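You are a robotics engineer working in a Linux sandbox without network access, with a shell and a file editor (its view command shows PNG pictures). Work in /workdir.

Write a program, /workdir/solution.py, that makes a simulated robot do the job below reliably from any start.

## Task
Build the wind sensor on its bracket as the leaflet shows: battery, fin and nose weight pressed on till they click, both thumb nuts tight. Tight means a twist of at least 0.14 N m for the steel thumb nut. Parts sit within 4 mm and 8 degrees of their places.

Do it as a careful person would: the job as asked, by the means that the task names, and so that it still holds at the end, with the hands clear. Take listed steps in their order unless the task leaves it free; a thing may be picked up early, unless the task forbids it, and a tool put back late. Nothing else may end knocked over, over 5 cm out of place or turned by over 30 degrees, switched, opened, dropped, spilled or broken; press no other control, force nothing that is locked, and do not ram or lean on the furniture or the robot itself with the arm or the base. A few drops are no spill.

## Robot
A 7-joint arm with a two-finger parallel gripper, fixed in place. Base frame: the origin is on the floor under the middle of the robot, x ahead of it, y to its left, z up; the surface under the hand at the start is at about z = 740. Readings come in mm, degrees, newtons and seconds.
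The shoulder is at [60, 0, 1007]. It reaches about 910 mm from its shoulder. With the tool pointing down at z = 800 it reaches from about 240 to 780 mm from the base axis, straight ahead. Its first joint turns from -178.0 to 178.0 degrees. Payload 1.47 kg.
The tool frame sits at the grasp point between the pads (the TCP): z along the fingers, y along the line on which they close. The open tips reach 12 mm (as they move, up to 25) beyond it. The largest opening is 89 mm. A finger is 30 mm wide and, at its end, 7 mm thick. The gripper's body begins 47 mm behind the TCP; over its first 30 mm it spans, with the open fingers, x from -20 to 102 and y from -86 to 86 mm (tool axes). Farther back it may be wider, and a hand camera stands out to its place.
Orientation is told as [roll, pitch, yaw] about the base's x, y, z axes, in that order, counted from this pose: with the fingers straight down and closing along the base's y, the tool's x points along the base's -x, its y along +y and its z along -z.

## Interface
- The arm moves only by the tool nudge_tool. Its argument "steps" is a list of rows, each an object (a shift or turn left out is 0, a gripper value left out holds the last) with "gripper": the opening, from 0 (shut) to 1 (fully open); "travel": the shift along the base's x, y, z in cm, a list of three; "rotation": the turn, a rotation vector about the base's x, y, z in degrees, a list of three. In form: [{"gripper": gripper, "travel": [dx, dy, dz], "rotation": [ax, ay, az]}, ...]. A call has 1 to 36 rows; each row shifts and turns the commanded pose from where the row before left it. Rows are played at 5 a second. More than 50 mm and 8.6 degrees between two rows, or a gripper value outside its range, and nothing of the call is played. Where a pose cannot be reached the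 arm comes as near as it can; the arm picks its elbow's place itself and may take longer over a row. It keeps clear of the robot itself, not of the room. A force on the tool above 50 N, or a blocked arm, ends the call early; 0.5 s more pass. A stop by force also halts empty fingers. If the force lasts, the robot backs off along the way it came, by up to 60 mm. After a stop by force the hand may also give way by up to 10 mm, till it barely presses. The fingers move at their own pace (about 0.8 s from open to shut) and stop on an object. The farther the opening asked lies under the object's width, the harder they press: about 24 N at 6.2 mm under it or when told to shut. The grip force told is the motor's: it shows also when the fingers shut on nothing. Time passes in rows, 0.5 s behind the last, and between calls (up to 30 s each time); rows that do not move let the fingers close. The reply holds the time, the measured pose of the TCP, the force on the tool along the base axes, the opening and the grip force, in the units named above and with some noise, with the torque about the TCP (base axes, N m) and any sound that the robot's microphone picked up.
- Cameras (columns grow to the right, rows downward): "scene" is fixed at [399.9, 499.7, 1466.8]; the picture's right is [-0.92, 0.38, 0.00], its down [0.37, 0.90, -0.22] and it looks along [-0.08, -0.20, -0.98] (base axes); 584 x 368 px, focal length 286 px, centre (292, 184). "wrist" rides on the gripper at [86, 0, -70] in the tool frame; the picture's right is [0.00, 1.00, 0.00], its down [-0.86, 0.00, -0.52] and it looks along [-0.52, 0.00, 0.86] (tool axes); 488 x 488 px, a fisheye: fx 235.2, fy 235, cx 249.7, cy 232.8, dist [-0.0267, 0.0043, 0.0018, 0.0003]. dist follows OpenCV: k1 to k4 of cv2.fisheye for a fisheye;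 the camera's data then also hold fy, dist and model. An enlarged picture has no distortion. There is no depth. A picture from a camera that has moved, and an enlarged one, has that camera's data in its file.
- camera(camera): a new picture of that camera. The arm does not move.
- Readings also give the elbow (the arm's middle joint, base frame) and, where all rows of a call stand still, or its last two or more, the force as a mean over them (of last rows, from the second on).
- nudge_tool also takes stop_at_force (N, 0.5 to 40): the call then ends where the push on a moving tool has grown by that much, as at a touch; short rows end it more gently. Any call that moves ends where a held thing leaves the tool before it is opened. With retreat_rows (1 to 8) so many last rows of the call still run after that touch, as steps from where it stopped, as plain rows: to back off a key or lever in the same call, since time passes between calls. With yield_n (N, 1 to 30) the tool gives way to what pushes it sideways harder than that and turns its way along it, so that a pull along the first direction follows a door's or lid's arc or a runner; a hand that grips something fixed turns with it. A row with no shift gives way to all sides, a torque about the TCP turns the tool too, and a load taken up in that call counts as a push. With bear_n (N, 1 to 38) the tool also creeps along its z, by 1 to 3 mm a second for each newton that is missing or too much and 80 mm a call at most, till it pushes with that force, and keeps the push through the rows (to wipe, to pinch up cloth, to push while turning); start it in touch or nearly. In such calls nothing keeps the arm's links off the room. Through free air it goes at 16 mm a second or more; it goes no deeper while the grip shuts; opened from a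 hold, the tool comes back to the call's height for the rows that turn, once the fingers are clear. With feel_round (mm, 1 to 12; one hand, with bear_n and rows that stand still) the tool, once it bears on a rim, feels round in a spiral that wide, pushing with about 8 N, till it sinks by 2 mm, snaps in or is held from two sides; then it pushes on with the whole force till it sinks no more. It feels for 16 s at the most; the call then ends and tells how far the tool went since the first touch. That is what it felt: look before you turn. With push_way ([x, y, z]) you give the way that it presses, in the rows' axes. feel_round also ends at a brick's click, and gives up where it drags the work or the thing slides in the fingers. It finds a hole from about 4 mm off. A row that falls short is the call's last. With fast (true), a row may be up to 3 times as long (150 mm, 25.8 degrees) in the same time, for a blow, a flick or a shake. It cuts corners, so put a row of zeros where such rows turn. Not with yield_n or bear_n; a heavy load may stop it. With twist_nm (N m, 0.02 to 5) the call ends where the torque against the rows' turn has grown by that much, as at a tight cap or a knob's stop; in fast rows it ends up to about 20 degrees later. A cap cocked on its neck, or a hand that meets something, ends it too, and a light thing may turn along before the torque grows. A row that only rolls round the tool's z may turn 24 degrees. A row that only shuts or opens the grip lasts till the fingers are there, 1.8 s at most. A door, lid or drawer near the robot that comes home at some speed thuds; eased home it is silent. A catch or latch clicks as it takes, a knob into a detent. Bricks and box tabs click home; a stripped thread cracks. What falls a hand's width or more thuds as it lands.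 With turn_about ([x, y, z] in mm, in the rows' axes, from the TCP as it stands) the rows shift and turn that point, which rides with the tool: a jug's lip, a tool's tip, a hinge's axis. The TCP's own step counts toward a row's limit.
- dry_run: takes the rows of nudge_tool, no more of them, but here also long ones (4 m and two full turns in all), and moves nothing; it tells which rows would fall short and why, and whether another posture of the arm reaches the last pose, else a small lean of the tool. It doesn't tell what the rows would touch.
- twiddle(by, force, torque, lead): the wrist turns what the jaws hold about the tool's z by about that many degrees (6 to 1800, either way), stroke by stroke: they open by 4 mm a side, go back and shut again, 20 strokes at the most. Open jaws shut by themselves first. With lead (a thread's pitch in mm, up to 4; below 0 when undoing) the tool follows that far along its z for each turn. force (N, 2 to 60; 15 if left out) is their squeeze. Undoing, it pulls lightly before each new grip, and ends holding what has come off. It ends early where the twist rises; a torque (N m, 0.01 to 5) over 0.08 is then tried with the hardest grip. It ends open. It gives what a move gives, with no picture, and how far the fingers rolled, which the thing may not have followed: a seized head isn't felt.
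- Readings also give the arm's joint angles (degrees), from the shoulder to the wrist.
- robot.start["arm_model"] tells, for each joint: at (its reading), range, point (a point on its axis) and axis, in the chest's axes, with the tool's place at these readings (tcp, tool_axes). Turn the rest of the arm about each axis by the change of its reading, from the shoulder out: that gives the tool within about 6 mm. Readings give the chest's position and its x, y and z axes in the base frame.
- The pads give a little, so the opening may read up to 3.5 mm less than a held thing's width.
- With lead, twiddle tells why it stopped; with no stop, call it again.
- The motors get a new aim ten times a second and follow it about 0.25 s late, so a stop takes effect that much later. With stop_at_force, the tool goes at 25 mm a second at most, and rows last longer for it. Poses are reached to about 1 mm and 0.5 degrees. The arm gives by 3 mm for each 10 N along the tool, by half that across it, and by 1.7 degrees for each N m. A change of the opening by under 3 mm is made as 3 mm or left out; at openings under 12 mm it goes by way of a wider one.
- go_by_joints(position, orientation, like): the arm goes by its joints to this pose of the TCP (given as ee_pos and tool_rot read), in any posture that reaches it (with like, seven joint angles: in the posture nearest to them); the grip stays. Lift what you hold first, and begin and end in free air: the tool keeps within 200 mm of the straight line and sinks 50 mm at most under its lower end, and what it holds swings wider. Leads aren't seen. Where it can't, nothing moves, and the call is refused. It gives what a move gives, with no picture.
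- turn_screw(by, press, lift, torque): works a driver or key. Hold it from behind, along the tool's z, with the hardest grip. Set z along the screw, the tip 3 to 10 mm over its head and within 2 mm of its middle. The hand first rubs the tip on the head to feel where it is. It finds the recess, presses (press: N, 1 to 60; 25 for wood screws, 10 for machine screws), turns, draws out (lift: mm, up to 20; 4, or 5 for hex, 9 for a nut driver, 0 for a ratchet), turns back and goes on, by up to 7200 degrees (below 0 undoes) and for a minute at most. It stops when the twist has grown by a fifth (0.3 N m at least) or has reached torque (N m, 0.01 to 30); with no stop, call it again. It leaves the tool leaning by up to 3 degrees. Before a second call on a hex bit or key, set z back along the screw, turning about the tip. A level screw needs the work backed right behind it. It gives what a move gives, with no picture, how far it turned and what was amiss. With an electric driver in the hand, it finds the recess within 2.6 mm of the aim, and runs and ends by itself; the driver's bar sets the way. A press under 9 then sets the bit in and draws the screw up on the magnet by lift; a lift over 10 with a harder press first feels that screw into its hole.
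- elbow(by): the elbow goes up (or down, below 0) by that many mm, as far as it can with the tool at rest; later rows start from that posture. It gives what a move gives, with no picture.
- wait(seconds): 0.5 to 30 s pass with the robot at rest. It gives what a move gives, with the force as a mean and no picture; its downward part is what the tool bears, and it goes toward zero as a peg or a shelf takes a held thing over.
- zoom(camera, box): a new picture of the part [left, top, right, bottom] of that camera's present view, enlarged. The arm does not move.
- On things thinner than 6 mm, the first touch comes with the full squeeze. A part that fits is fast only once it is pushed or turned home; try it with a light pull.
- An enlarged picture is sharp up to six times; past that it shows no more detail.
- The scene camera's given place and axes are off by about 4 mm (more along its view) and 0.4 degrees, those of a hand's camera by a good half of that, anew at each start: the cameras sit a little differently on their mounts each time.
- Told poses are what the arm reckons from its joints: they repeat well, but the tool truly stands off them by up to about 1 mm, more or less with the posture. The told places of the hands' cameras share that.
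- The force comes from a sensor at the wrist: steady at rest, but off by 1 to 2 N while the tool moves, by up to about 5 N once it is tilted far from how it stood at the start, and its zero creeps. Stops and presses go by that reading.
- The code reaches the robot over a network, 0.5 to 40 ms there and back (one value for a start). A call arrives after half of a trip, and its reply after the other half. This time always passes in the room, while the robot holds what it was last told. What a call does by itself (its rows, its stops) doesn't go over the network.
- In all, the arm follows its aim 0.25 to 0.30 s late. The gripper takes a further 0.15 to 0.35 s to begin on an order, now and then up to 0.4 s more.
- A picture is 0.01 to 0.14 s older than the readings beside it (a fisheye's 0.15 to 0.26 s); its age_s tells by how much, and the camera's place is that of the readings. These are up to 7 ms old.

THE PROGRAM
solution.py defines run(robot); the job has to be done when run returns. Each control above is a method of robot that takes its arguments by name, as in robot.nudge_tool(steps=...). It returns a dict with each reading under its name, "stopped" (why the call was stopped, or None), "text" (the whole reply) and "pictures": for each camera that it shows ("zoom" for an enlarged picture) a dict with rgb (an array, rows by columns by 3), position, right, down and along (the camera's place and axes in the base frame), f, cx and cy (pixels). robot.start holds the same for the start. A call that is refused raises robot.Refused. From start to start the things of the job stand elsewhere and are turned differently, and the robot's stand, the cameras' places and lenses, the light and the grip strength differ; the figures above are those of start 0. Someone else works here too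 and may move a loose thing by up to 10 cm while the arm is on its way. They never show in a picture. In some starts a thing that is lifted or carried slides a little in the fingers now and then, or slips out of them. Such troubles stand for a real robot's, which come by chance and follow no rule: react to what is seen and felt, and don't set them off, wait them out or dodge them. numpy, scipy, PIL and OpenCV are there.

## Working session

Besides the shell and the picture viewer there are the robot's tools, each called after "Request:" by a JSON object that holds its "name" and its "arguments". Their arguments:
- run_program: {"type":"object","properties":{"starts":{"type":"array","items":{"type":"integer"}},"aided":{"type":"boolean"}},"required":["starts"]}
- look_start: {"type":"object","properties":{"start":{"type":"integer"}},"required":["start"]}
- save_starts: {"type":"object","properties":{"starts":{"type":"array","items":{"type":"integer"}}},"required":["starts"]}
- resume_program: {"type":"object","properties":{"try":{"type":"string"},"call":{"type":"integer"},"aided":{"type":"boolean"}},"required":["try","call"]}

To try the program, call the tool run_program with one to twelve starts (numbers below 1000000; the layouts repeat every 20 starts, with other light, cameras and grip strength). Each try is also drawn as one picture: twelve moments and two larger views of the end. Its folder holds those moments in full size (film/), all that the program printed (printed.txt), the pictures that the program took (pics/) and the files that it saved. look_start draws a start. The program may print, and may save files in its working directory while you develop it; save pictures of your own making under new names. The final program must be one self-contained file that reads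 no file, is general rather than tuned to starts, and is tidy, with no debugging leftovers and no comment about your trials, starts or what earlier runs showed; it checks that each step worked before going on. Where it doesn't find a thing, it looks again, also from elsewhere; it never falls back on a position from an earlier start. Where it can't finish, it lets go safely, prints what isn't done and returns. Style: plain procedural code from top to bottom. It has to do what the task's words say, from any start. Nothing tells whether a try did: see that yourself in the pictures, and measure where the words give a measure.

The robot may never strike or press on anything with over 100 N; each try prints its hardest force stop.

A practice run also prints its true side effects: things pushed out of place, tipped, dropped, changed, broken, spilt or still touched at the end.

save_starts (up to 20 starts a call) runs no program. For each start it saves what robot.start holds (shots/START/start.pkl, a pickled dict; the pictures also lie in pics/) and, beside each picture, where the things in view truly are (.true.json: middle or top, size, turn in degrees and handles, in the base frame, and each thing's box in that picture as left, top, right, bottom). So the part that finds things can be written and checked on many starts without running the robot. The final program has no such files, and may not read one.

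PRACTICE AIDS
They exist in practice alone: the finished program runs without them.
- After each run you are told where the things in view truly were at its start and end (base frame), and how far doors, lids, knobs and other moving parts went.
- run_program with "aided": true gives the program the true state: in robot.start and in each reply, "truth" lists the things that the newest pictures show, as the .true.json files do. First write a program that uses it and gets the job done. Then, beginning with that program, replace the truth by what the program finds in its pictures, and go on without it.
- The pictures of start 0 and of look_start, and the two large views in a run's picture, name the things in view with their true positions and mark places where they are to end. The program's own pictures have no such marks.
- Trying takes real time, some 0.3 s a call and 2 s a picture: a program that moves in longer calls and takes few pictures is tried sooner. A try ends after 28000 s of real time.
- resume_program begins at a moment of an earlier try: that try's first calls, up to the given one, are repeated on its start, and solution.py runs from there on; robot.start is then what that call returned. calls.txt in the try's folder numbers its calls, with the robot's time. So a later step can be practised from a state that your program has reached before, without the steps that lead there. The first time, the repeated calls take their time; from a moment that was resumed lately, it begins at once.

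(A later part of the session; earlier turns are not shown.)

```bash
cd /workdir/dev; cat c_fit.py d_arm.py
```

```text
from b_models import *
# ---------------------------------------------------------------- fitting models to pictures

def project(view, points):
    """Pixel places of points of the base frame."""
    p = (np.asarray(points, float) - view.pose[:3, 3]) @ view.pose[:3, :3]
    if view.fisheye is None:
        return view.middle + view.f * p[..., :2] / p[..., 2:].clip(min=1.0)
    r = norm(p[..., :2]) + 1e-9
    a = np.arctan2(r, p[..., 2])
    bent = a * (1 + sum(k * a ** (2 * i + 2) for i, k in enumerate(view.fisheye)))
    return view.middle + view.f * p[..., :2] * (bent / r)[..., None]


def inside(view, pixels, margin=2.0):
    rows, columns = view.rgb.shape[:2]
    return ((pixels > margin) & (pixels < np.array([columns, rows]) - 1 - margin)).all(-1)


def sample(image, pixels):
    flat = pixels.reshape(-1, 2).astype(np.float32)
    padded = np.zeros((-(-len(flat) // 512) * 512 + 512, 2), np.float32)
    padded[:len(flat)] = flat
    values = cv2.remap(image, padded.reshape(-1, 512, 2), None, cv2.INTER_LINEAR, borderMode=cv2.BORDER_REPLICATE)
    return values.reshape(len(padded), -1)[:len(flat)].reshape(*pixels.shape[:-1], -1)


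def make_view(picture):
    """A picture with its camera; blockers are the (solids, pose) of the hand as it stood."""
    told = np.eye(4)
    told[:3, :3] = Rotation.from_matrix(np.c_[picture["right"], picture["down"], picture["along"]]).as_matrix()
    told[:3, 3] = picture["position"]
    rgb = np.asarray(picture["rgb"], np.float32)
    return SimpleNamespace(rgb=rgb, tone=np.sqrt(cv2.GaussianBlur(rgb, (0, 0), 0.8) + 6), told=told,
                           pose=told, f=picture["f"], middle=np.array([picture["cx"], picture["cy"]]) - 0.5,
                           fisheye=picture["dist"] if picture.get("model") == "fisheye" else None,
                           blockers=[])


def seen(view, points, others=()):
    """Which points of the base frame are in the picture and not behind the hand or the others."""
    eye = view.pose[:3, 3]
    ok = inside(view, project(view, points)) & ((points - eye) @ view.pose[:3, 2] > 10)
    for solids, T in list(others) + view.blockers:
        back = inverse(T)
        ok[ok] = ~hidden_by(solids, apply(back, points[ok]), apply(back, eye), slack=-0.3)
    return ok


def visible_edges(model, T, view, others=()):
    eye = apply(inverse(T), view.pose[:3, 3])
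    edges = np.vstack(model.edges + [silhouette(s, eye) for s in model.rounds])
    edges = edges[~hidden_by(model.solids, edges[:, :3], eye)]
    edges = edges[norm(np.cross(edges[:, 3:], unit(eye - edges[:, :3]))) > 0.15]
    return edges[seen(view, apply(T, edges[:, :3]), others)]


def edge_normals(view, T, edges):
    """Pixel places, unit normals and pixels per mm of model edges."""
    points = apply(T, edges[:, :3])
    pixels = project(view, points)
    tangent = unit(project(view, apply(T, edges[:, :3] + 0.2 * edges[:, 3:])) - pixels)
    away = points - view.pose[:3, 3]
    scale = view.f / (away @ view.pose[:3, 2] if view.fisheye is None else norm(away))
    return pixels, tangent @ [[0, 1], [-1, 0]], scale


def edge_matches(model, T, view, reach, others=()):
    """For each visible edge point, the three strongest steps of colour across it within reach."""
    edges = visible_edges(model, T, view, others)
    if len(edges) < 4:
        return None
    pixels, normal, scale = edge_normals(view, T, edges)
    half = int(max(3, reach * np.median(scale))) + 2
    across = np.arange(-half, half + 1.0)
    spots = pixels[:, None] + across[:, None] * normal[:, None]
    side = (normal @ [[0, 1], [-1, 0]])[:, None] * np.clip(0.5 * np.median(scale), 0.7, 2.5)
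    profile = sum(sample(view.tone, spots + k * side) for k in (-1, -0.5, 0, 0.5, 1)) / 5
    slope = norm(profile[:, 2:] - profile[:, :-2]) * inside(view, spots[:, 1:-1], 1)
    a, b, c = slope[:, :-2], slope[:, 1:-1], slope[:, 2:]
    peaks = np.where((b >= a) & (b > c), b, 0)
    place = across[2:-2] + (0.5 * (a - c) / (a - 2 * b + c - 1e-6)).clip(-0.5, 0.5)
    best = np.argsort(-peaks, 1)[:, :3]
    strength = np.take_along_axis(peaks, best, 1)
    return SimpleNamespace(view=view, points=edges[:, :3], normal=normal, scale=scale,
                           targets=(pixels * normal).sum(1)[:, None] + np.take_along_axis(place, best, 1),
                           strength=(strength - 0.12).clip(min=0) / (strength + 0.35))


def edge_errors(match, T, camera=None):
    """Distances in mm from the model's edge points to their candidate steps."""
    view = match.view if camera is None else SimpleNamespace(**{**vars(match.view), "pose": camera})
    across = (project(view, apply(T, match.points)) * match.normal).sum(1)
    return (match.targets - across[:, None]) / match.scale[:, None]


def settle(errors, strength, spread, start, width):
    """Robust least squares: errors(v) gives candidates' errors, spread is each parameter's prior."""
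    v, free = start.copy(), np.flatnonzero(spread > 0)
    base = errors(start)
    slopes = np.stack([(base - errors(start + 0.01 * np.eye(len(v))[i]))[:, 0] / 0.01 for i in free], 1)
    rows = np.arange(len(base))
    for narrow in (1.0, 1.0, 0.8, 0.6, 0.5, 0.5):
        error = base - (slopes @ (v - start)[free])[:, None]
        weight = strength / (1 + (error / (width * narrow)) ** 2) ** 2
        pick = weight.argmax(1)
        error, weight = error[rows, pick], weight[rows, pick] / (0.25 + 0.5 * width) ** 2
        normal = (slopes * weight[:, None]).T @ slopes + np.diag(spread[free] ** -2.0)
        v[free] += np.linalg.solve(normal, slopes.T @ (weight * error) - v[free] / spread[free] ** 2)
    return v


def fit(model, guess, views, spread, reach=3.0, others=(), tool=None):
    """The pose near the guess at which the model's edges lie on the pictures' edges.

    spread tells how far each shift and turn, in the model's own axes, may be off. With a tool
    pose, the thing is taken to give a little between its fingers. Also gives the share of the
    visible edges that found support.
    """
    def posed(u):
        T = nudged(guess, u[:6])
        return T if tool is None else tool @ np.diag([1, 0.96 + u[6] / 100, 1, 1]) @ inverse(tool) @ T

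    spread, v, support = np.r_[spread, tool is not None], np.zeros(7), 0.0
    for width in (reach, reach * 0.6, max(0.8, reach * 0.3), 0.7, 0.5):
        matches = [m for m in (edge_matches(model, posed(v), view, 1.5 * width, others) for view in views) if m]
        if not matches:
            return guess, 0.0
        strength = np.vstack([m.strength for m in matches])
        errors = lambda u: np.vstack([edge_errors(m, posed(u)) for m in matches])
        v = settle(errors, strength, spread, v, width)
        blur = np.concatenate([np.maximum(0.45, 0.8 / m.scale) for m in matches])[:, None]
        support = ((abs(errors(v)) < blur) * (strength / 0.3).clip(max=1)).max(1).mean()
    fit.last = v  # DBG
    return nudged(guess, v[:6]), support


def calibrate(model, guess, views, others=()):
    """How the camera sits on its mount, and the pose of a fixed thing seen from several sides."""
    spread, v = np.array([3, 3, 3, 0.4, 0.4, 0.4, 5, 5, 0.02, 0, 0, 2]), np.zeros(12)
    for width in (4.0, 3.0, 2.0, 1.2, 0.8, 0.6, 0.5):
        for view in views:
            view.pose = nudged(view.told, v[:6])
        matches = [m for m in (edge_matches(model, nudged(guess, v[6:]), view, 1.5 * width, others)
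                               for view in views) if m]
        errors = lambda u: np.vstack([edge_errors(m, nudged(guess, u[6:]), nudged(m.view.told, u[:6]))
                                      for m in matches])
        v = settle(errors, np.vstack([m.strength for m in matches]), spread, v, width)
    for view in views:
        view.pose = nudged(view.told, v[:6])
    return nudged(np.eye(4), v[:6]), nudged(guess, v[6:])
from c_fit import *
# ---------------------------------------------------------------- the arm

FULL_OPENING = 88.8
POINTING_DOWN = turn(y=180)
ROLLS = np.arange(-170.0, 171.0, 4.0)
DETOURS = [([], 0, 0), ([0.5], 10, 112), ([0.5], -5, 112), ([0.25, 0.75], 0, 112), ([0, 0.5, 1], -12, 108)]
CAMERA = shift(85.7, 0, -70) @ turn(y=-31.15) @ turn(z=90)

arm = SimpleNamespace(robot=None, pose=None, joints=None, opening=FULL_OPENING, reply=None, mount=np.eye(4),
                      held=None, in_hand=None, at_rest=False)
world = {}


class Trouble(Exception):
    """A step went wrong in a way that another try may put right."""


def note(reply):
    arm.reply, arm.joints, arm.opening = reply, np.array(reply["joint angles"], float), reply["width"]
    arm.pose, arm.at_rest = shift(*reply["ee_pos"]), False
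    arm.pose[:3, :3] = Rotation.from_euler("xyz", reply["tool_rot"], degrees=True).as_matrix() @ POINTING_DOWN[:3, :3]
    return reply


def learn_arm(robot):
    """Reads the arm's links from its model, as they stand with all joints at zero."""
    arm.robot = robot
    note(robot.start)
    model, chest = robot.start["arm_model"], shift(*robot.start["chest position"])
    chest[:3, :3] = np.array(robot.start["chest axes"]).T
    arm.zero, arm.limits = np.array(model["at"]), np.array(model["range"]).T
    arm.points, arm.axes = apply(chest, model["point"]), unit(np.array(model["axis"]) @ chest[:3, :3].T)
    arm.start = arm.aim = arm.pose
    arm.shoulder = arm.points[0]
    T, points, axes = forward(np.zeros(7))
    arm.upper, arm.fore = points[3] - points[1], points[5] - points[3]
    unrolled = Rotation.from_rotvec(-ROLLS[:, None] * UP, degrees=True)
    arm.wrist, arm.hinge = unrolled.apply(apply(inverse(T), points[5])), unrolled.apply(axes[5] @ T[:3, :3])
    arm.lens = make_view(robot.start["pictures"]["wrist"])


def forward(joints):
    """The tool's pose, and a point and the axis of each joint."""
    turns = Rotation.from_rotvec(arm.axes * (joints - arm.zero)[:, None], degrees=True).as_matrix()
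    T, points, axes = np.eye(4), np.zeros((7, 3)), np.zeros((7, 3))
    for i in range(7):
        points[i], axes[i] = apply(T, arm.points[i]), T[:3, :3] @ arm.axes[i]
        T[:3, :3] = T[:3, :3] @ turns[i]
        T[:3, 3] = points[i] - T[:3, :3] @ arm.points[i]
    return T @ arm.start, points, axes


def postures(T, stretch=0.996):
    """The joint angles, with the elbow upright, that give this pose; the least twisted come first.

    Each roll of the last joint puts the wrist somewhere; it counts where the wrist's hinge
    then stands square to the forearm.
    """
    wrist, hinge = apply(T, arm.wrist) - arm.shoulder, arm.hinge @ T[:3, :3].T
    a, b, c = norm(arm.upper), norm(arm.fore), norm(wrist)
    if c.min() > stretch * (a + b):
        return []
    swing, slope = np.arctan2(wrist[:, 1], wrist[:, 0]), np.arctan2(norm(wrist[:, :2]), wrist[:, 2])
    upper = slope - np.arccos(((a * a + c * c - b * b) / (2 * a * c)).clip(-1, 1)) - np.arctan2(*arm.upper[::2])
    fore = slope + np.arccos(((b * b + c * c - a * a) / (2 * b * c)).clip(-1, 1)) - np.arctan2(*arm.fore[::2])
    along = np.c_[np.sin(fore) * np.cos(swing), np.sin(fore) * np.sin(swing), np.cos(fore)]
    side = np.c_[-np.sin(swing), np.cos(swing), 0 * swing]
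    twist = np.arctan2((np.cross(side, hinge) * along).sum(1), (side * hinge).sum(1))
    bend = np.arctan2((np.cross(along, T[:3, 2]) * hinge).sum(1), along @ T[:3, 2])
    table = np.c_[np.degrees(np.c_[swing, upper, 0 * swing, fore - upper, twist, bend]), ROLLS]
    miss, found = (along * hinge).sum(1), []
    for i in np.flatnonzero((miss[:-1] > 0) != (miss[1:] > 0)):
        share = miss[i] / (miss[i] - miss[i + 1])
        joints = wrap(table[i] + share * wrap(table[i + 1] - table[i]))
        within = (joints > arm.limits[0] + 4).all() and (joints < arm.limits[1] - 4).all()
        if within and c[i] + share * (c[i + 1] - c[i]) < stretch * (a + b):
            found.append(joints)
    return sorted(found, key=twistedness)


def twistedness(joints):
    return abs(joints[4]) / 90 + (joints[6] / 130) ** 4


def azimuth(point):
    return heading(np.asarray(point) - arm.shoulder)


def reach_of(point):
    return norm((np.asarray(point) - arm.shoulder)[:2])


def tool_pose(point, yaw, lean=0.0, toward=0.0):
    """The tool at a point with its camera on the side away from yaw, its tip leaning toward a heading."""
    axis = np.array([np.sin(np.radians(toward)), -np.cos(np.radians(toward)), 0])
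    return shift(*point) @ turn(*axis * lean) @ turn(z=yaw) @ POINTING_DOWN


def obstacles(*ignored):
    points = [apply(item.pose, item.model.skin) for name, item in world.items() if name not in ignored + (arm.held,)]
    return np.vstack(points + [np.zeros((1, 3))])


def clearance(T, joints, opening, points, load=None):
    """The least distance from the hand, the wrist and a load to the table and the points."""
    solids = hand_solids(opening)
    local = apply(inverse(T), points)
    near = local[(abs(local - [25, 0, -80]) < [110, 110, 130]).all(1)]
    near[:, 1] = abs(near[:, 1])
    low = min(np.minimum(s.lo * T[2, :3], s.hi * T[2, :3]).sum() for s in solids) + T[2, 3]
    gaps = [25.0, -depth_in([s for s in solids if s.hi[1] > 0], near).max(initial=-25), 3 * (low - TABLE)]
    if load:
        model = world[load].model
        local = apply(inverse(arm.in_hand), local)
        gaps.append(-depth_in(model.solids, local[norm(local) < norm(model.skin).max() + 25]).max(initial=-25))
        gaps.append(apply(T @ arm.in_hand, model.skin)[:, 2].min() - TABLE)
    _, at, _ = forward(joints)
    flange = apply(T, [0, 0, -200])
    centres = np.array([flange, (flange + at[5]) / 2] + [at[5] + share * (at[3] - at[5]) for share in (0, 0.25, 0.5)])
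    return min(*gaps, cdist(centres, points).min() - 58, centres[:, 2].min() - TABLE - 58)


def rows_through(poses, opening=None):
    rows, last = [], arm.aim
    for T in poses:
        rows.append({"travel": ((T[:3, 3] - last[:3, 3]) / 10).tolist(),
                     "rotation": rotvec(T[:3, :3] @ last[:3, :3].T).tolist()})
        if opening is not None:
            rows[-1]["gripper"] = float(np.clip(opening / FULL_OPENING, 0, 1))
        last = T
    return rows


def between(A, B, step=25.0, swing=6.0):
    """Poses along the straight way from A to B."""
    v = offset(A, B)
    n = int(np.ceil(max(norm(v[:3]) / step, norm(v[3:]) / swing, 1e-3)))
    return [nudged(A, v * k / n) for k in range(1, n + 1)]


def play(poses, opening=None, **options):
    """Moves through the poses. Rows add to the commanded pose, which is never far from the measured one."""
    rows = rows_through(poses, opening)
    for first in range(0, len(rows), 36):
        reply = note(arm.robot.nudge_tool(steps=rows[first:first + 36], **options))
        if reply["stopped"]:
            break
    lag = offset(arm.pose, poses[-1]).reshape(2, 3) * (not reply["stopped"] and "bear_n" not in options)
    arm.aim = nudged(arm.pose, (unit(lag) * np.minimum(norm(lag), [0.6, 0.4])[:, None]).ravel())
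    return reply


def come_to_rest():
    """Pictures lag behind the readings, so the arm has to stand still before one is taken."""
    if not arm.at_rest:
        note(arm.robot.wait(seconds=0.6))
        arm.at_rest = True


def go_straight(T, step=25.0):
    if play(between(arm.aim, T, step))["stopped"]:
        raise Trouble("the hand met something")


def keeps_clear(way, points, room, ends):
    """Whether a way, as pairs of a pose and joint angles, has this much room; near the ends it may be tighter."""
    for T, joints in way or []:
        wanted = min([room] + [gap - 1 + 0.1 * max(0, norm(T[:3, 3] - end) - 30) for end, gap in ends])
        if clearance(T, joints, arm.opening, points, arm.held) < wanted:
            return False
    return bool(way)


def straight_way(A, joints, B):
    """The way of a straight move; None where the arm can't follow it smoothly."""
    way = [(A, joints)]
    for T in between(A, B, 12, 4):
        joints = min(postures(T, 0.999), key=lambda other: abs(other - way[-1][1]).max(), default=None)
        if joints is None or abs(joints - way[-1][1]).max() > (25 if way[1:] else 45):
            return None
        way.append((T, joints))
    return way


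def joint_way(a, b):
    """The way of a move by the joints; None where the robot wouldn't take it as it is."""
    share = np.linspace(0, 1, int(abs((b - a) / [1.5, 1.5, 2, 1.5, 3, 3, 6]).max()) + 2)
    way = [(forward(joints)[0], joints) for joints in a + share[:, None] * (b - a)]
    path = np.array([T[:3, 3] for T, _ in way])
    chord = path[0] + share[:, None] * (path[-1] - path[0])
    return way if norm(path - chord).max() < 170 and path[:, 2].min() > min(path[0, 2], path[-1, 2]) - 40 else None


def exits(T, joints, is_clear):
    """Straight ways from a pose up into more room, each higher than the last."""
    sideways = [apply(turn(z=azimuth(T[:3, 3]) + angle), [1, 0, 0]) for angle in (180, 135, -135, 90, -90, 45, -45, 0)]
    found = [[(T, joints)]]
    for lift in (50, 110, 190):
        rise = np.clip(860 + lift - T[2, 3], 0, lift)
        ways = (straight_way(T, joints, shift(*rise * (UP + slant * side)) @ T)
                for slant, side in [(0, 0)] + list(itertools.product((0.35, 0.9), sideways)))
        found += itertools.islice(filter(is_clear, ways), int(rise > 5))
    return found


def ways_to(T, points, room):
    """Clear ways from here to T, simplest first, as legs that go straight or by the joints."""
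    v, goals = offset(arm.pose, T), postures(T)
    gaps = [clearance(T, goal, arm.opening, points, arm.held) for goal in goals]
    ends = [(arm.pose[:3, 3], clearance(arm.pose, arm.joints, arm.opening, points, arm.held)),
            (T[:3, 3], max(gaps + [0.0]))]
    is_clear = lambda way: keeps_clear(way, points, room, ends)
    if norm(v[:3]) < 130 and norm(v[3:]) < 30 and is_clear(straight_way(arm.pose, arm.joints, T)):
        yield [("straight", straight_way(arm.pose, arm.joints, T))]
    outs = exits(arm.pose, arm.joints, is_clear)
    for goal in (goal for goal, gap in zip(goals, gaps) if gap > ends[1][1] - 1):
        pairs = sorted(itertools.product(outs, exits(T, goal, is_clear)), key=lambda pair: len(pair[0] + pair[1]))
        for kind, (out, back) in itertools.product(range(len(DETOURS)), pairs):
            stops = stops_between(out[-1][1], back[-1][1], *DETOURS[kind])
            legs = [joint_way(*pair) for pair in zip(stops, stops[1:])]
            if all(legs) and all(map(is_clear, legs)):
                yield [("straight", out)] + [("joints", leg) for leg in legs] + [("straight", back[::-1])]


def stops_between(a, b, shares, upper, elbow):
    """Postures from a to b; those in between have the hand drawn in and held high."""
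    stops = [a + share * (b - a) for share in shares]
    for stop in stops:
        stop[1:4] = upper, 0, elbow
        stop[5] = np.clip(stop[5], -25, 25) if abs(b[4] - a[4]) > 60 else stop[5]
    return [a, *stops, b]


def follow(kind, way):
    T, joints = way[-1]
    if kind == "joints":
        angles = Rotation.from_matrix((T @ inverse(POINTING_DOWN))[:3, :3]).as_euler("xyz", degrees=True)
        reply = note(arm.robot.go_by_joints(position=T[:3, 3].tolist(), orientation=angles.tolist(), like=joints.tolist()))
        arm.aim = arm.pose if reply["stopped"] else T
    elif abs(offset(way[0][0], T)).max() > 0.01:
        reply = play(between(arm.aim, T))
    else:
        return
    if reply["stopped"]:
        raise Trouble(f"stopped on the way ({reply['stopped']})")


def travel(T):
    """Goes to T through free air."""
    points, refusals = obstacles(), 0
    while refusals < 4:
        ways = itertools.chain(ways_to(T, points, 16), ways_to(T, points, 5))
        legs = next(itertools.islice(ways, refusals, None), None)
        if legs is None:
            break
        try:
            for leg in legs:
                follow(*leg)
        except arm.robot.Refused:
            refusals += 1
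            continue
        if norm(arm.pose[:3, 3] - T[:3, 3]) > 5:
            raise Trouble("the arm falls short")
        return
    raise Trouble("no free way for the hand")


# ---------------------------------------------------------------- looking

def hand_view(picture):
    """A view from the hand camera, tied to the tool's pose and corrected for how the camera sits."""
    view = make_view(picture)
    view.tool = view.pose @ inverse(CAMERA)
    view.tool[:3, 3] = arm.pose[:3, 3]
    view.told = view.tool @ CAMERA
    view.pose = view.told @ arm.mount
    view.blockers = [(hand_solids(arm.opening)[5:] + hand_solids(arm.opening)[:1], view.tool)]
    return view


def snap(points, margin=8.0):
    """An enlarged picture from the hand camera that takes in these points."""
    come_to_rest()
    arm.lens.pose = arm.pose @ CAMERA
    points = np.atleast_2d(points)
    pixels = project(arm.lens, points)
    half = np.ptp(pixels, axis=0).max() / 2 + margin * arm.lens.f / norm(points - arm.lens.pose[:3, 3]).min()
    half = np.clip(half, 28, 150)
    middle = np.clip((pixels.min(0) + pixels.max(0)) / 2, half + 10, 478 - half)
    reply = arm.robot.zoom(camera="wrist", box=[int(round(v)) for v in np.r_[middle - half, middle + half]])
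    view = hand_view(reply["pictures"]["zoom"])
    keep_view(view, reply)  # DBG
    return view


def looking_at(point, yaw, distance, lean=0.0, toward=0.0, slant=22.0):
    """The tool pose that has the point at this distance from the camera, slant degrees off the tool's z."""
    T = tool_pose(point, yaw, lean, toward)
    sight = np.array([-np.sin(np.radians(slant)), 0, np.cos(np.radians(slant))])
    return T @ shift(*-(CAMERA[:3, 3] + distance * sight))
```

```bash
cd /workdir/dev; cat e_hand.py f_find.py dbg.py off.py dv.py
```

```text
from d_arm import *
# ---------------------------------------------------------------- measuring things

STANDING = (3, 3, 0.7, 0, 0, 5)
LOOSE = (3, 3, 3, 4, 4, 4)
HELD = (1.5, 1.5, 1.5, 4, 4, 4)


def others_than(*names):
    return [(item.model.solids, item.pose) for name, item in world.items() if name not in names]


def carry_along():
    if arm.held:
        world[arm.held].pose = arm.pose @ arm.in_hand


def picture_of(name, margin=5.0):
    come_to_rest()
    carry_along()
    item = world[name]
    return snap(apply(item.pose, item.model.skin), margin)


def measure(name, views, spread, reach=3.0):
    """Fits a thing to these views and keeps the pose; gives the fit's support."""
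    item = world[name]
    spread = np.array(spread) * [1, 1, 1, 1, 1, item.model.symmetry > 0]
    squeezed = item.model is CUP and name == arm.held
    pose, support = fit(item.model, item.pose, views, spread, reach, others_than(name), views[0].tool if squeezed else None)
    say('measure', name, [v.n for v in views], offset(item.pose, pose), 'support %.2f' % support, '%.1f' % fit.last[6])  # DBG
    item.pose = pose
    return support


def measure_in_hand():
    view = picture_of(arm.held)
    support = measure(arm.held, [view], HELD)
    arm.in_hand = inverse(arm.pose) @ world[arm.held].pose
    return support


# ---------------------------------------------------------------- grips

def grip_at(tool, width, cost):
    return SimpleNamespace(tool=tool, width=width, opening=width + 13, cost=cost)


def pinch(point, yaw, lean, width):
    """A grip from above on the upright line through a point, with the pads reaching down to that point.

    The fingers close along yaw + 90 and lean about that line.
    """
    aside = np.clip(lean / 3, -9, 9)
    lift = (15 - abs(aside)) * abs(np.sin(np.radians(lean)))
    tool = shift(*point) @ shift(z=lift) @ turn(z=yaw) @ POINTING_DOWN @ turn(y=lean) @ shift(aside, 0, -tip_of(width))
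    return grip_at(tool, width, abs(lean) / 5)


def pinches(point, width, yaws=range(0, 360, 15), leans=range(-40, 41, 8)):
    return [pinch(point, yaw, lean, width) for yaw in yaws for lean in leans]


def rim_grip(spin, lean, flip):
    """A grip on a cup's rim from the side of its mouth, closing along a line spun away from the peg's."""
    tool = shift(*BOWL.centre) @ turn(y=spin) @ turn(x=-90) @ turn(y=lean) @ turn(z=flip) @ shift(z=5 - tip_of(40))
    return grip_at(tool, 40, abs(spin) / 10 + abs(lean) / 15)


BATTERY.grips = pinches((0, 0, 15), 22, (0, 180))
BEARING.grips = pinches((0, 0, 13), 22)
HUB.grips = pinches((0, 0, 15.5), 18)
VANE.grips = pinches((0, 0, 13.5), 19.8)
NUT.grips = pinches((0, 0, 4.5), 27.8)
NOSE.grips = pinches((0, 0, 4), 20)
FIN.grips = pinches((4, 0, 10), 4, (0, 180), (-16, -8, 0, 8, 16)) + pinches((16, 0, 40), 4, (0, 180), range(-56, 57, 8))
CUP.grips = [rim_grip(*way) for way in itertools.product(range(-45, 46, 15), range(-45, 46, 15), (0, 180))]


def stance_cost(T, opening, points):
    """How awkward it is for the arm to come down to this pose; infinite where it can't."""
    best = np.inf
    for joints in postures(T):
        gap = clearance(T, joints, opening, points)
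        cost = twistedness(joints) + max(0, 45 - joints[3]) / 10 + max(0, 10 - gap) / 2
        if gap > 1 and cost < best:
            way = straight_way(T, joints, T @ shift(z=-40))
            if way and all(clearance(*stop, opening, points) > 1 for stop in way[1::2]):
                best = cost
    return best


def best_grip(name, places, grips=None, limit=np.inf):
    """The cheapest grip with which a part can be taken where it lies and set in one of the places."""
    item, points, plan = world[name], obstacles(name), None
    for grip in sorted(grips or item.model.grips, key=lambda grip: grip.cost):
        if grip.cost >= limit - 0.2:
            break
        reached = [place for place in places if postures(place @ grip.tool)] if len(places) < 3 else places
        cost = grip.cost + stance_cost(item.pose @ grip.tool, grip.opening, points) if reached else np.inf
        for place in reached:
            if cost >= limit - 0.2:
                break
            total = cost + stance_cost(place @ grip.tool, grip.width + 8, points)
            if total < limit:
                limit, plan = total, SimpleNamespace(cost=total, grip=grip, place=place)
    return plan


# ---------------------------------------------------------------- taking and leaving

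def set_grip(opening):
    return play([arm.aim], opening)


def feel_to(T, force, step=2.0, **options):
    """Goes straight toward T until it pushes with this force; gives the distance that is left."""
    play(between(arm.aim, T, step, 2), stop_at_force=force, **options)
    return norm(arm.pose[:3, 3] - T[:3, 3])


def bear_down(force, rows=8, **options):
    return play([arm.aim] * rows, bear_n=force, push_way=[0, 0, -1], **options)


def take_hold(name, grip):
    """Comes near a part, measures it once more, and shuts the fingers on it."""
    item = world[name]
    set_grip(grip.opening)
    travel(item.pose @ grip.tool @ shift(z=-40))
    measure(name, [picture_of(name)], LOOSE if item.model is CUP else STANDING)
    goal = item.pose @ grip.tool
    go_straight(goal @ shift(z=-28))
    if feel_to(goal, 6, 4) > 3:
        raise Trouble(f"the fingers met something on the way to the {name}")
    set_grip(0)
    if not grip.width - 5 < arm.opening < grip.width + 2:
        raise Trouble(f"the fingers missed the {name}")


def pick(name, grip):
    take_hold(name, grip)
    arm.held, arm.in_hand = name, inverse(arm.pose) @ world[name].pose
    go_straight(shift(z=20) @ arm.aim, 7)
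    measure_in_hand()


def let_go(width):
    carry_along()
    set_grip(width + 10)
    arm.held = None
    go_straight(arm.aim @ shift(z=-40), 10)
from e_hand import *
# ---------------------------------------------------------------- finding things

def table_grid(low, high, cell):
    x, y = np.meshgrid(np.arange(low[0], high[0], cell), np.arange(low[1], high[1], cell))
    return np.stack([x, y, 0 * x + TABLE], -1)


def largest_part(mask):
    labels, count = ndimage.label(mask)
    return labels == np.bincount(labels.ravel(), minlength=2)[1:].argmax() + 1


def table_map(view, cell=2.0):
    """Lays a wide view flat on the table: its points, where the top is bare, and where something lies on it."""
    eye = view.pose[:3, 3]
    grid = table_grid(eye - 480, eye + 480, cell)
    pixels = project(view, grid)
    tone = np.log(cv2.GaussianBlur(sample(view.rgb, pixels), (0, 0), 0.7) + 8)
    shown = ndimage.binary_erosion(seen(view, grid.reshape(-1, 3)).reshape(grid.shape[:2])
                                   & (norm(pixels - view.middle) < 1.1 * view.f), iterations=3)
    light, hue = tone.mean(-1), -np.diff(tone, axis=-1)
    smooth = ndimage.maximum_filter(light, 7) - ndimage.minimum_filter(light, 7) < 0.16
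    plain = largest_part(shown & smooth & (hue.sum(-1) > 0.15) & (light > np.percentile(light, 90) - 0.6))
    if plain.sum() * cell ** 2 < 30000:
        return None
    like = (norm(hue - np.median(hue[plain], 0)) < 0.085) & (abs(light - np.median(light[plain]) + 0.1) < 0.42)
    bare = largest_part(ndimage.binary_opening(shown & like))
    top = cv2.fillConvexPoly(np.zeros(bare.shape, np.uint8), cv2.convexHull(cv2.findNonZero(bare.astype(np.uint8))), 1)
    clutter = ndimage.binary_erosion(top, iterations=3) & shown & ~like
    return SimpleNamespace(grid=grid, bare=bare, clutter=ndimage.binary_opening(clutter), cell=cell, shown=shown)
import pickle, time, os
VIEWS=[]; CALLS=[0]
def keep_view(view,reply):
    p=dict(reply["pictures"]["zoom"]); p.pop('rgb'); VIEWS.append(dict(pic=p,tool=arm.pose.copy(),opening=arm.opening,joints=arm.joints.copy(),mount=arm.mount.copy(),held=arm.held,in_hand=arm.in_hand,truth=reply.get('truth'),world={k:v.pose.copy() for k,v in world.items()}))
    view.n=len(VIEWS)-1
    pickle.dump(VIEWS,open('views.pkl','wb'))
np.set_printoptions(suppress=True,precision=2,linewidth=170)
class Logged:
    def __init__(s,r): s.r=r; s.start=r.start; s.Refused=r.Refused; s.f=open('log.txt','w'); s.t0=time.time()
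    def __getattr__(s,k):
        def call(**a):
            rep=getattr(s.r,k)(**a); CALLS[0]+=1
            short={x:((len(y),np.round(np.sum([r.get('travel',[0,0,0]) for r in y],0)*10,2).tolist(),np.round(np.sum([r.get('rotation',[0,0,0]) for r in y],0),2).tolist()) if x=='steps' else np.round(y,2).tolist() if not isinstance(y,str) else y) for x,y in a.items()}
            extra={x:y for x,y in rep.items() if x not in ('pictures','truth','text','time_s','ee_pos','tool_rot','wrist_force','moment','width','grasp_force','joint angles','elbow','chest position','chest axes') and y is not None and x[:6] not in('joints','stoppe') and 'times' not in x}; extra.update({'stopped':rep['stopped'][:70]} if rep.get('stopped') else {})
            words=[l for l in rep['text'].split('\n') if l.split(':')[0] not in rep and k!='zoom']
            print(CALLS[0],k,short,'t',rep.get('time_s'),'real %d'%(time.time()-s.t0),*([len(VIEWS)] if k=='zoom' else [rep.get(x) for x in ('ee_pos','tool_rot','wrist_force','moment','width','grasp_force','joint angles')]),extra,' | '.join(words),file=s.f,flush=True)
            return rep
        return call
def say(*a):
    print('[%d]'%CALLS[0],*a); print('#',*a,file=arm.robot.f,flush=True)
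def checkpoint(tag,**more):
    a={k:v for k,v in vars(arm).items() if k not in('robot','reply')}
    pickle.dump((a,world,CALLS[0],more),open(f'state_{tag}.pkl','wb')); say('checkpoint',tag)
def restore(robot,run,tag):
    import glob
    a,w,CALLS[0],more=pickle.load(open(glob.glob(f'/workdir/runs/{run}*/state_{tag}.pkl')[0],'rb'))
    learn_arm(SimpleNamespace(start=pickle.load(open('/workdir/shots/0/start.pkl','rb')))); vars(arm).update(a); world.update(w)
    for n,i in world.items(): i.model=globals()[n.rstrip(' 123').upper().replace(' ','_')]
    arm.robot=Logged(robot); note(robot.start); arm.aim=a.get('aim',arm.pose); return more
def from_truth(t):
    c,y=np.array(t['centre']),t['yaw']; foot=[c[0],c[1],t['foot_top_z'][0]]; n=t['name']
    if n=='wind cup': return 'cup',CUP,upright(c,y)@turn(y=-10.5)@turn(x=-90)@shift(-33,-5.5,-7)
    if n=='vane arm': return 'vane',VANE,upright(foot,y)@shift(-36)
    if n=='tail fin': return 'fin',FIN,upright(foot,y)@shift(-6,0,12)
    k,m={'bearing':('bearing',BEARING),'rotor hub':('hub',HUB),'nose weight':('nose',NOSE),'sensor battery':('battery',BATTERY),'steel thumb nut':('nut',NUT),'cup stand':('cup stand',CUP_STAND),'fin stand':('fin stand',FIN_STAND),'leaflet':('leaflet',LEAFLET)}[n]
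    return k,m,upright(foot,y)
def seed0(robot):
    learn_arm(robot); arm.robot=Logged(robot); arm.mount=nudged(np.eye(4),[1.71,-0.52,1.24,0.07,-0.05,-0.31])
    world['bracket']=SimpleNamespace(model=BRACKET,pose=upright((530.5,347.7,740),-44.8)); world['leaflet']=SimpleNamespace(model=LEAFLET,pose=upright((709,602,740),-40))
    world['fin stand']=SimpleNamespace(model=FIN_STAND,pose=upright((772,163,740),-53))
    for t in robot.start['truth']:
        k,m,T=from_truth(t)
        if k in('cup','bearing','nut'): k+=' %d'%(1+sum(n[:-2]==k for n in world))
        world[k]=SimpleNamespace(model=m,pose=T)
def told(name):
    t=[t for t in arm.robot.camera(camera='scene')['truth'] if name in t['name']]
    for x in t: say('truth',x['name'],apply(inverse(world['bracket'].pose),x['centre']),'yaw',wrap(x['yaw']-yaw_of(world['bracket'].pose)),'tilt',x['tilt'],x['foot_top_z'])
"offline world from a checkpoint or from the truth"
import sys; sys.path.insert(0,'/workdir/dev')
from e_hand import *
import e_hand,d_arm,pickle,glob
np.set_printoptions(suppress=True,precision=2,linewidth=170)
def load(run,tag):
    a,w,_,more=pickle.load(open(glob.glob(f'/workdir/runs/{run}*/state_{tag}.pkl')[0],'rb'))
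    learn_arm(SimpleNamespace(start=pickle.load(open('/workdir/shots/0/start.pkl','rb')))); vars(arm).update(a); world.update(w)
    for n,i in world.items(): i.model=globals()[n.rstrip(' 123').upper().replace(' ','_')]
import dv
from dv import sheet,overlay
def sweep(s):
    f=glob.glob(f'/workdir/runs/02[67]_start{s}/sweep.pkl')[0]; out=[]
    for r in pickle.load(open(f,'rb')):
        arm.pose=r['tool']; arm.opening=r['opening']; arm.mount=np.eye(4); v=hand_view(r['pic']); v.truth=r['truth']; v.az=r['az']; out.append(v)
    return out
def truths(s):
    out=[]
    import lay
    for t in lay.truth(s)+[t for v in sweep(s) for t in v.truth]:
        if not any(o['name']==t['name'] and norm(np.array(o['centre'])-t['centre'])<5 for o in out): out.append(t)
    return out
import sys; sys.path.insert(0,'/workdir/dev')
from d_arm import *
import tri,glob,pickle
np.set_printoptions(suppress=True,precision=2,linewidth=170)
def views(run,mount=np.eye(4)):
    out={}
    for f in sorted(glob.glob(f'/workdir/runs/{run}*/pics/*zoom.json')):
        n=int(f.split('/')[-1][:3]); out[n]=make_view(tri.load(run,n)); out[n].n=n; out[n].pose=out[n].told@mount
    return out
def overlay(view,items,gamma=.7,up=1,others=()):
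    im=(255*(view.rgb/255)**gamma).astype(np.uint8); im=cv2.resize(im,None,fx=up,fy=up,interpolation=cv2.INTER_CUBIC)
    for m,T in items:
        e=visible_edges(m,T,view,others)
        for u in project(view,apply(T,e[:,:3])): cv2.circle(im,tuple((((u+.5)*up-.5)*16).astype(int)),14,(0,255,0),-1,cv2.LINE_AA,4)
    cv2.putText(im,str(getattr(view,'n','')),(3,14),0,.5,(255,0,255))
    return im
def ortho(view,T,xr,yr,s,gamma=.6,grid=5):
    X,Y=np.meshgrid(np.arange(*xr,1/s),np.arange(yr[1],yr[0],-1/s))
    im=sample(view.rgb,project(view,apply(T,np.stack([X,Y,0*X],-1))))
    im=(255*(im/255)**gamma).astype(np.uint8); g=im.copy()
    for x in range(int(np.ceil(xr[0]/grid))*grid,int(xr[1])+1,grid):
        u=int(round((x-xr[0])*s)); cv2.line(g,(u,0),(u,9999),(0,255,0) if x==0 else (255,255,0))
        if x%(2*grid)==0: cv2.putText(im,str(x),(u+1,10),0,.35,(255,0,255)); cv2.putText(g,str(x),(u+1,10),0,.35,(255,0,255))
    for y in range(int(np.ceil(yr[0]/grid))*grid,int(yr[1])+1,grid):
        u=int(round((yr[1]-y)*s)); cv2.line(g,(0,u),(9999,u),(0,255,0) if y==0 else (255,255,0))
        if y%(2*grid)==0: cv2.putText(im,str(y),(0,u-1),0,.35,(255,0,255)); cv2.putText(g,str(y),(0,u-1),0,.35,(255,0,255))
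    return cv2.addWeighted(im,.7,g,.3,0)
def sheet(ims,cols,name):
    h=max(i.shape[0] for i in ims); w=max(i.shape[1] for i in ims)
    W=np.zeros((h*(-(-len(ims)//cols)),w*cols,3),np.uint8)
    for k,i in enumerate(ims): W[k//cols*h:k//cols*h+i.shape[0],k%cols*w:k%cols*w+i.shape[1]]=i
    cv2.imwrite(f'/workdir/pics/{name}.png',W[...,::-1])
def per_edge(model,T,vs,width=.8):
    "offset (dx,dy,dz,grow) per edge curve"
    for k,e in enumerate(model.edges+model.rounds):
        rnd=k>=len(model.edges)
        m1=thing(model.solids,[] if rnd else [e],[e] if rnd else [])
        ms=[m for m in (edge_matches(m1,T,v,width*1.5) for v in vs) if m]
        if not ms: print(k,'unseen'); continue
        c=e.centre if rnd else e[:,:3].mean(0); ext=np.ones(3)*e.radius if rnd else np.maximum(abs(e[:,:3]-c).max(0),1e-3)
        P=[m.points.copy() for m in ms]
        def errors(u):
            o=[]
            for m,p in zip(ms,P):
                m.points=p+u[:3]+(p-c)/ext*u[3:]*(ext>.1)*(e.round_in if rnd else 1); o.append(edge_errors(m,T))
            return np.vstack(o)
        st=np.vstack([m.strength for m in ms]); v=np.zeros(6)
        for w in (width,.5,.3): v=settle(errors,st,np.ones(6),v,w)
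        er=errors(v); sup=((abs(er)<.3)*(st>.1)).max(1).mean()
        print(k,'round' if rnd else 'edge','c',c,'half',ext,'shift',v[:3],'grow',v[3:],'n',len(st),'sup %.2f'%sup)
def bundle(model,T,groups,spread,free_xy=True,widths=(1.,.6,.4,.3),names=None):
    "joint per-group pose and per-edge shift/grow"
    items=model.edges+model.rounds; ne=len(items); G=len(groups)
    v=np.zeros(6*G+6*ne); sp=np.r_[np.tile(spread,G),np.zeros(6*ne)]
    info=[]
    for k,e in enumerate(items):
        rnd=k>=len(model.edges)
        c=e.centre if rnd else (e[:,:3].max(0)+e[:,:3].min(0))/2; ext=e.round_in*e.radius if rnd else abs(e[:,:3]-c).max(0)
        circ=rnd or (abs(ext[0]-ext[1])<.1*ext[0] and norm(e[:,:2]-c[:2]).std()<.05*ext[0])
        info.append((c,ext,circ,rnd))
        s=sp[6*G+6*k:6*G+6*k+6]
        s[:2]=.5*free_xy; s[2]=0 if rnd else .7; s[3:]=(ext>.1)*.7
        if circ: s[4:]=0
    def de(k,p,u):
        c,ext,circ,rnd=info[k]; g=u[3:]*1 if not circ else np.ones(3)*u[3]
        return p+u[:3]+(p-c)/np.maximum(ext,1e-3)*g*(ext>.1)
    for w in widths:
        M=[]
        for g,vs in enumerate(groups):
            Tg=nudged(T,v[6*g:6*g+6])
            for view in vs:
                eye=apply(inverse(Tg),view.pose[:3,3]); ed=[];ids=[];raw=[]
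                for k,e in enumerate(items):
                    e=visible_edges(thing(model.solids,[] if info[k][3] else [e],[e] if info[k][3] else []),Tg,view)
                    raw.append(e[:,:3].copy()); e[:,:3]=de(k,e[:,:3],v[6*G+6*k:][:6]); ed.append(e); ids.append(np.full(len(e),k))
                ed=np.vstack(ed)
                if len(ed)<4: continue
                import c_fit; old=c_fit.visible_edges; c_fit.visible_edges=lambda *a:ed
                m=edge_matches(model,Tg,view,1.5*w); c_fit.visible_edges=old
                m.raw=np.vstack(raw); m.ids=np.concatenate(ids); m.g=g; M.append(m)
        C=np.array([i[0] for i in info]); E=np.array([i[1] for i in info]); circ=np.array([i[2] for i in info])
        def errors(u):
            U=u[6*G:].reshape(-1,6); Gr=np.where(circ[:,None],U[:,3:4],U[:,3:])*(E>.1)/np.maximum(E,1e-3); Ts=[nudged(T,u[6*g:6*g+6]) for g in range(G)]; o=[]
            for m in M:
                m.points=m.raw+U[m.ids,:3]+(m.raw-C[m.ids])*Gr[m.ids]; o.append(edge_errors(m,Ts[m.g]))
            return np.vstack(o)
        st=np.vstack([m.strength for m in M]); v=settle(errors,st,sp,v,w)
    er=errors(v); ids=np.concatenate([m.ids for m in M]); sup=((abs(er)<.25)*(st>.1)).max(1)
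    for g in range(G): print('group',groups[g][0].n,v[6*g:6*g+6])
    for k in range(ne):
        c,ext,circ,rnd=info[k]; u=v[6*G+6*k:][:6]
        if rnd: print(k,'round',items[k].lo[2],items[k].hi[2],'c',c+u[:3],'r %.2f'%(items[k].radius+u[3]),end=' ')
        elif circ: print(k,'circle c',c+u[:3],'r %.2f'%(norm(items[k][:,:2]-c[:2]).mean()+u[3]),'d',u[[0,1,2,3]],end=' ')
        else: print(k,'edge lo',c+u[:3]-ext-u[3:],'hi',c+u[:3]+ext+u[3:],'d',u,end=' ')
        print('n',(ids==k).sum(),'sup %.2f'%(sup[ids==k].mean() if (ids==k).any() else 0))
    return [nudged(T,v[6*g:6*g+6]) for g in range(G)]

def runviews(run,mount=None,only=None):
    d=glob.glob(f'/workdir/runs/{run}*')[0]; V=pickle.load(open(d+'/views.pkl','rb')); fs=sorted(glob.glob(d+'/pics/*zoom.png'))[-len(V):]; out=[]
    for k,(v,f) in enumerate(zip(V,fs)):
        if only is not None and k not in only: out.append(None); continue
        arm.pose=v['tool']; arm.opening=v['opening']; arm.mount=v['mount'] if mount is None else mount
        w=hand_view({**v['pic'],'rgb':cv2.imread(f)[...,::-1]}); w.n=k; w.name=v.get('name'); w.rec=v; out.append(w)
    return out
```

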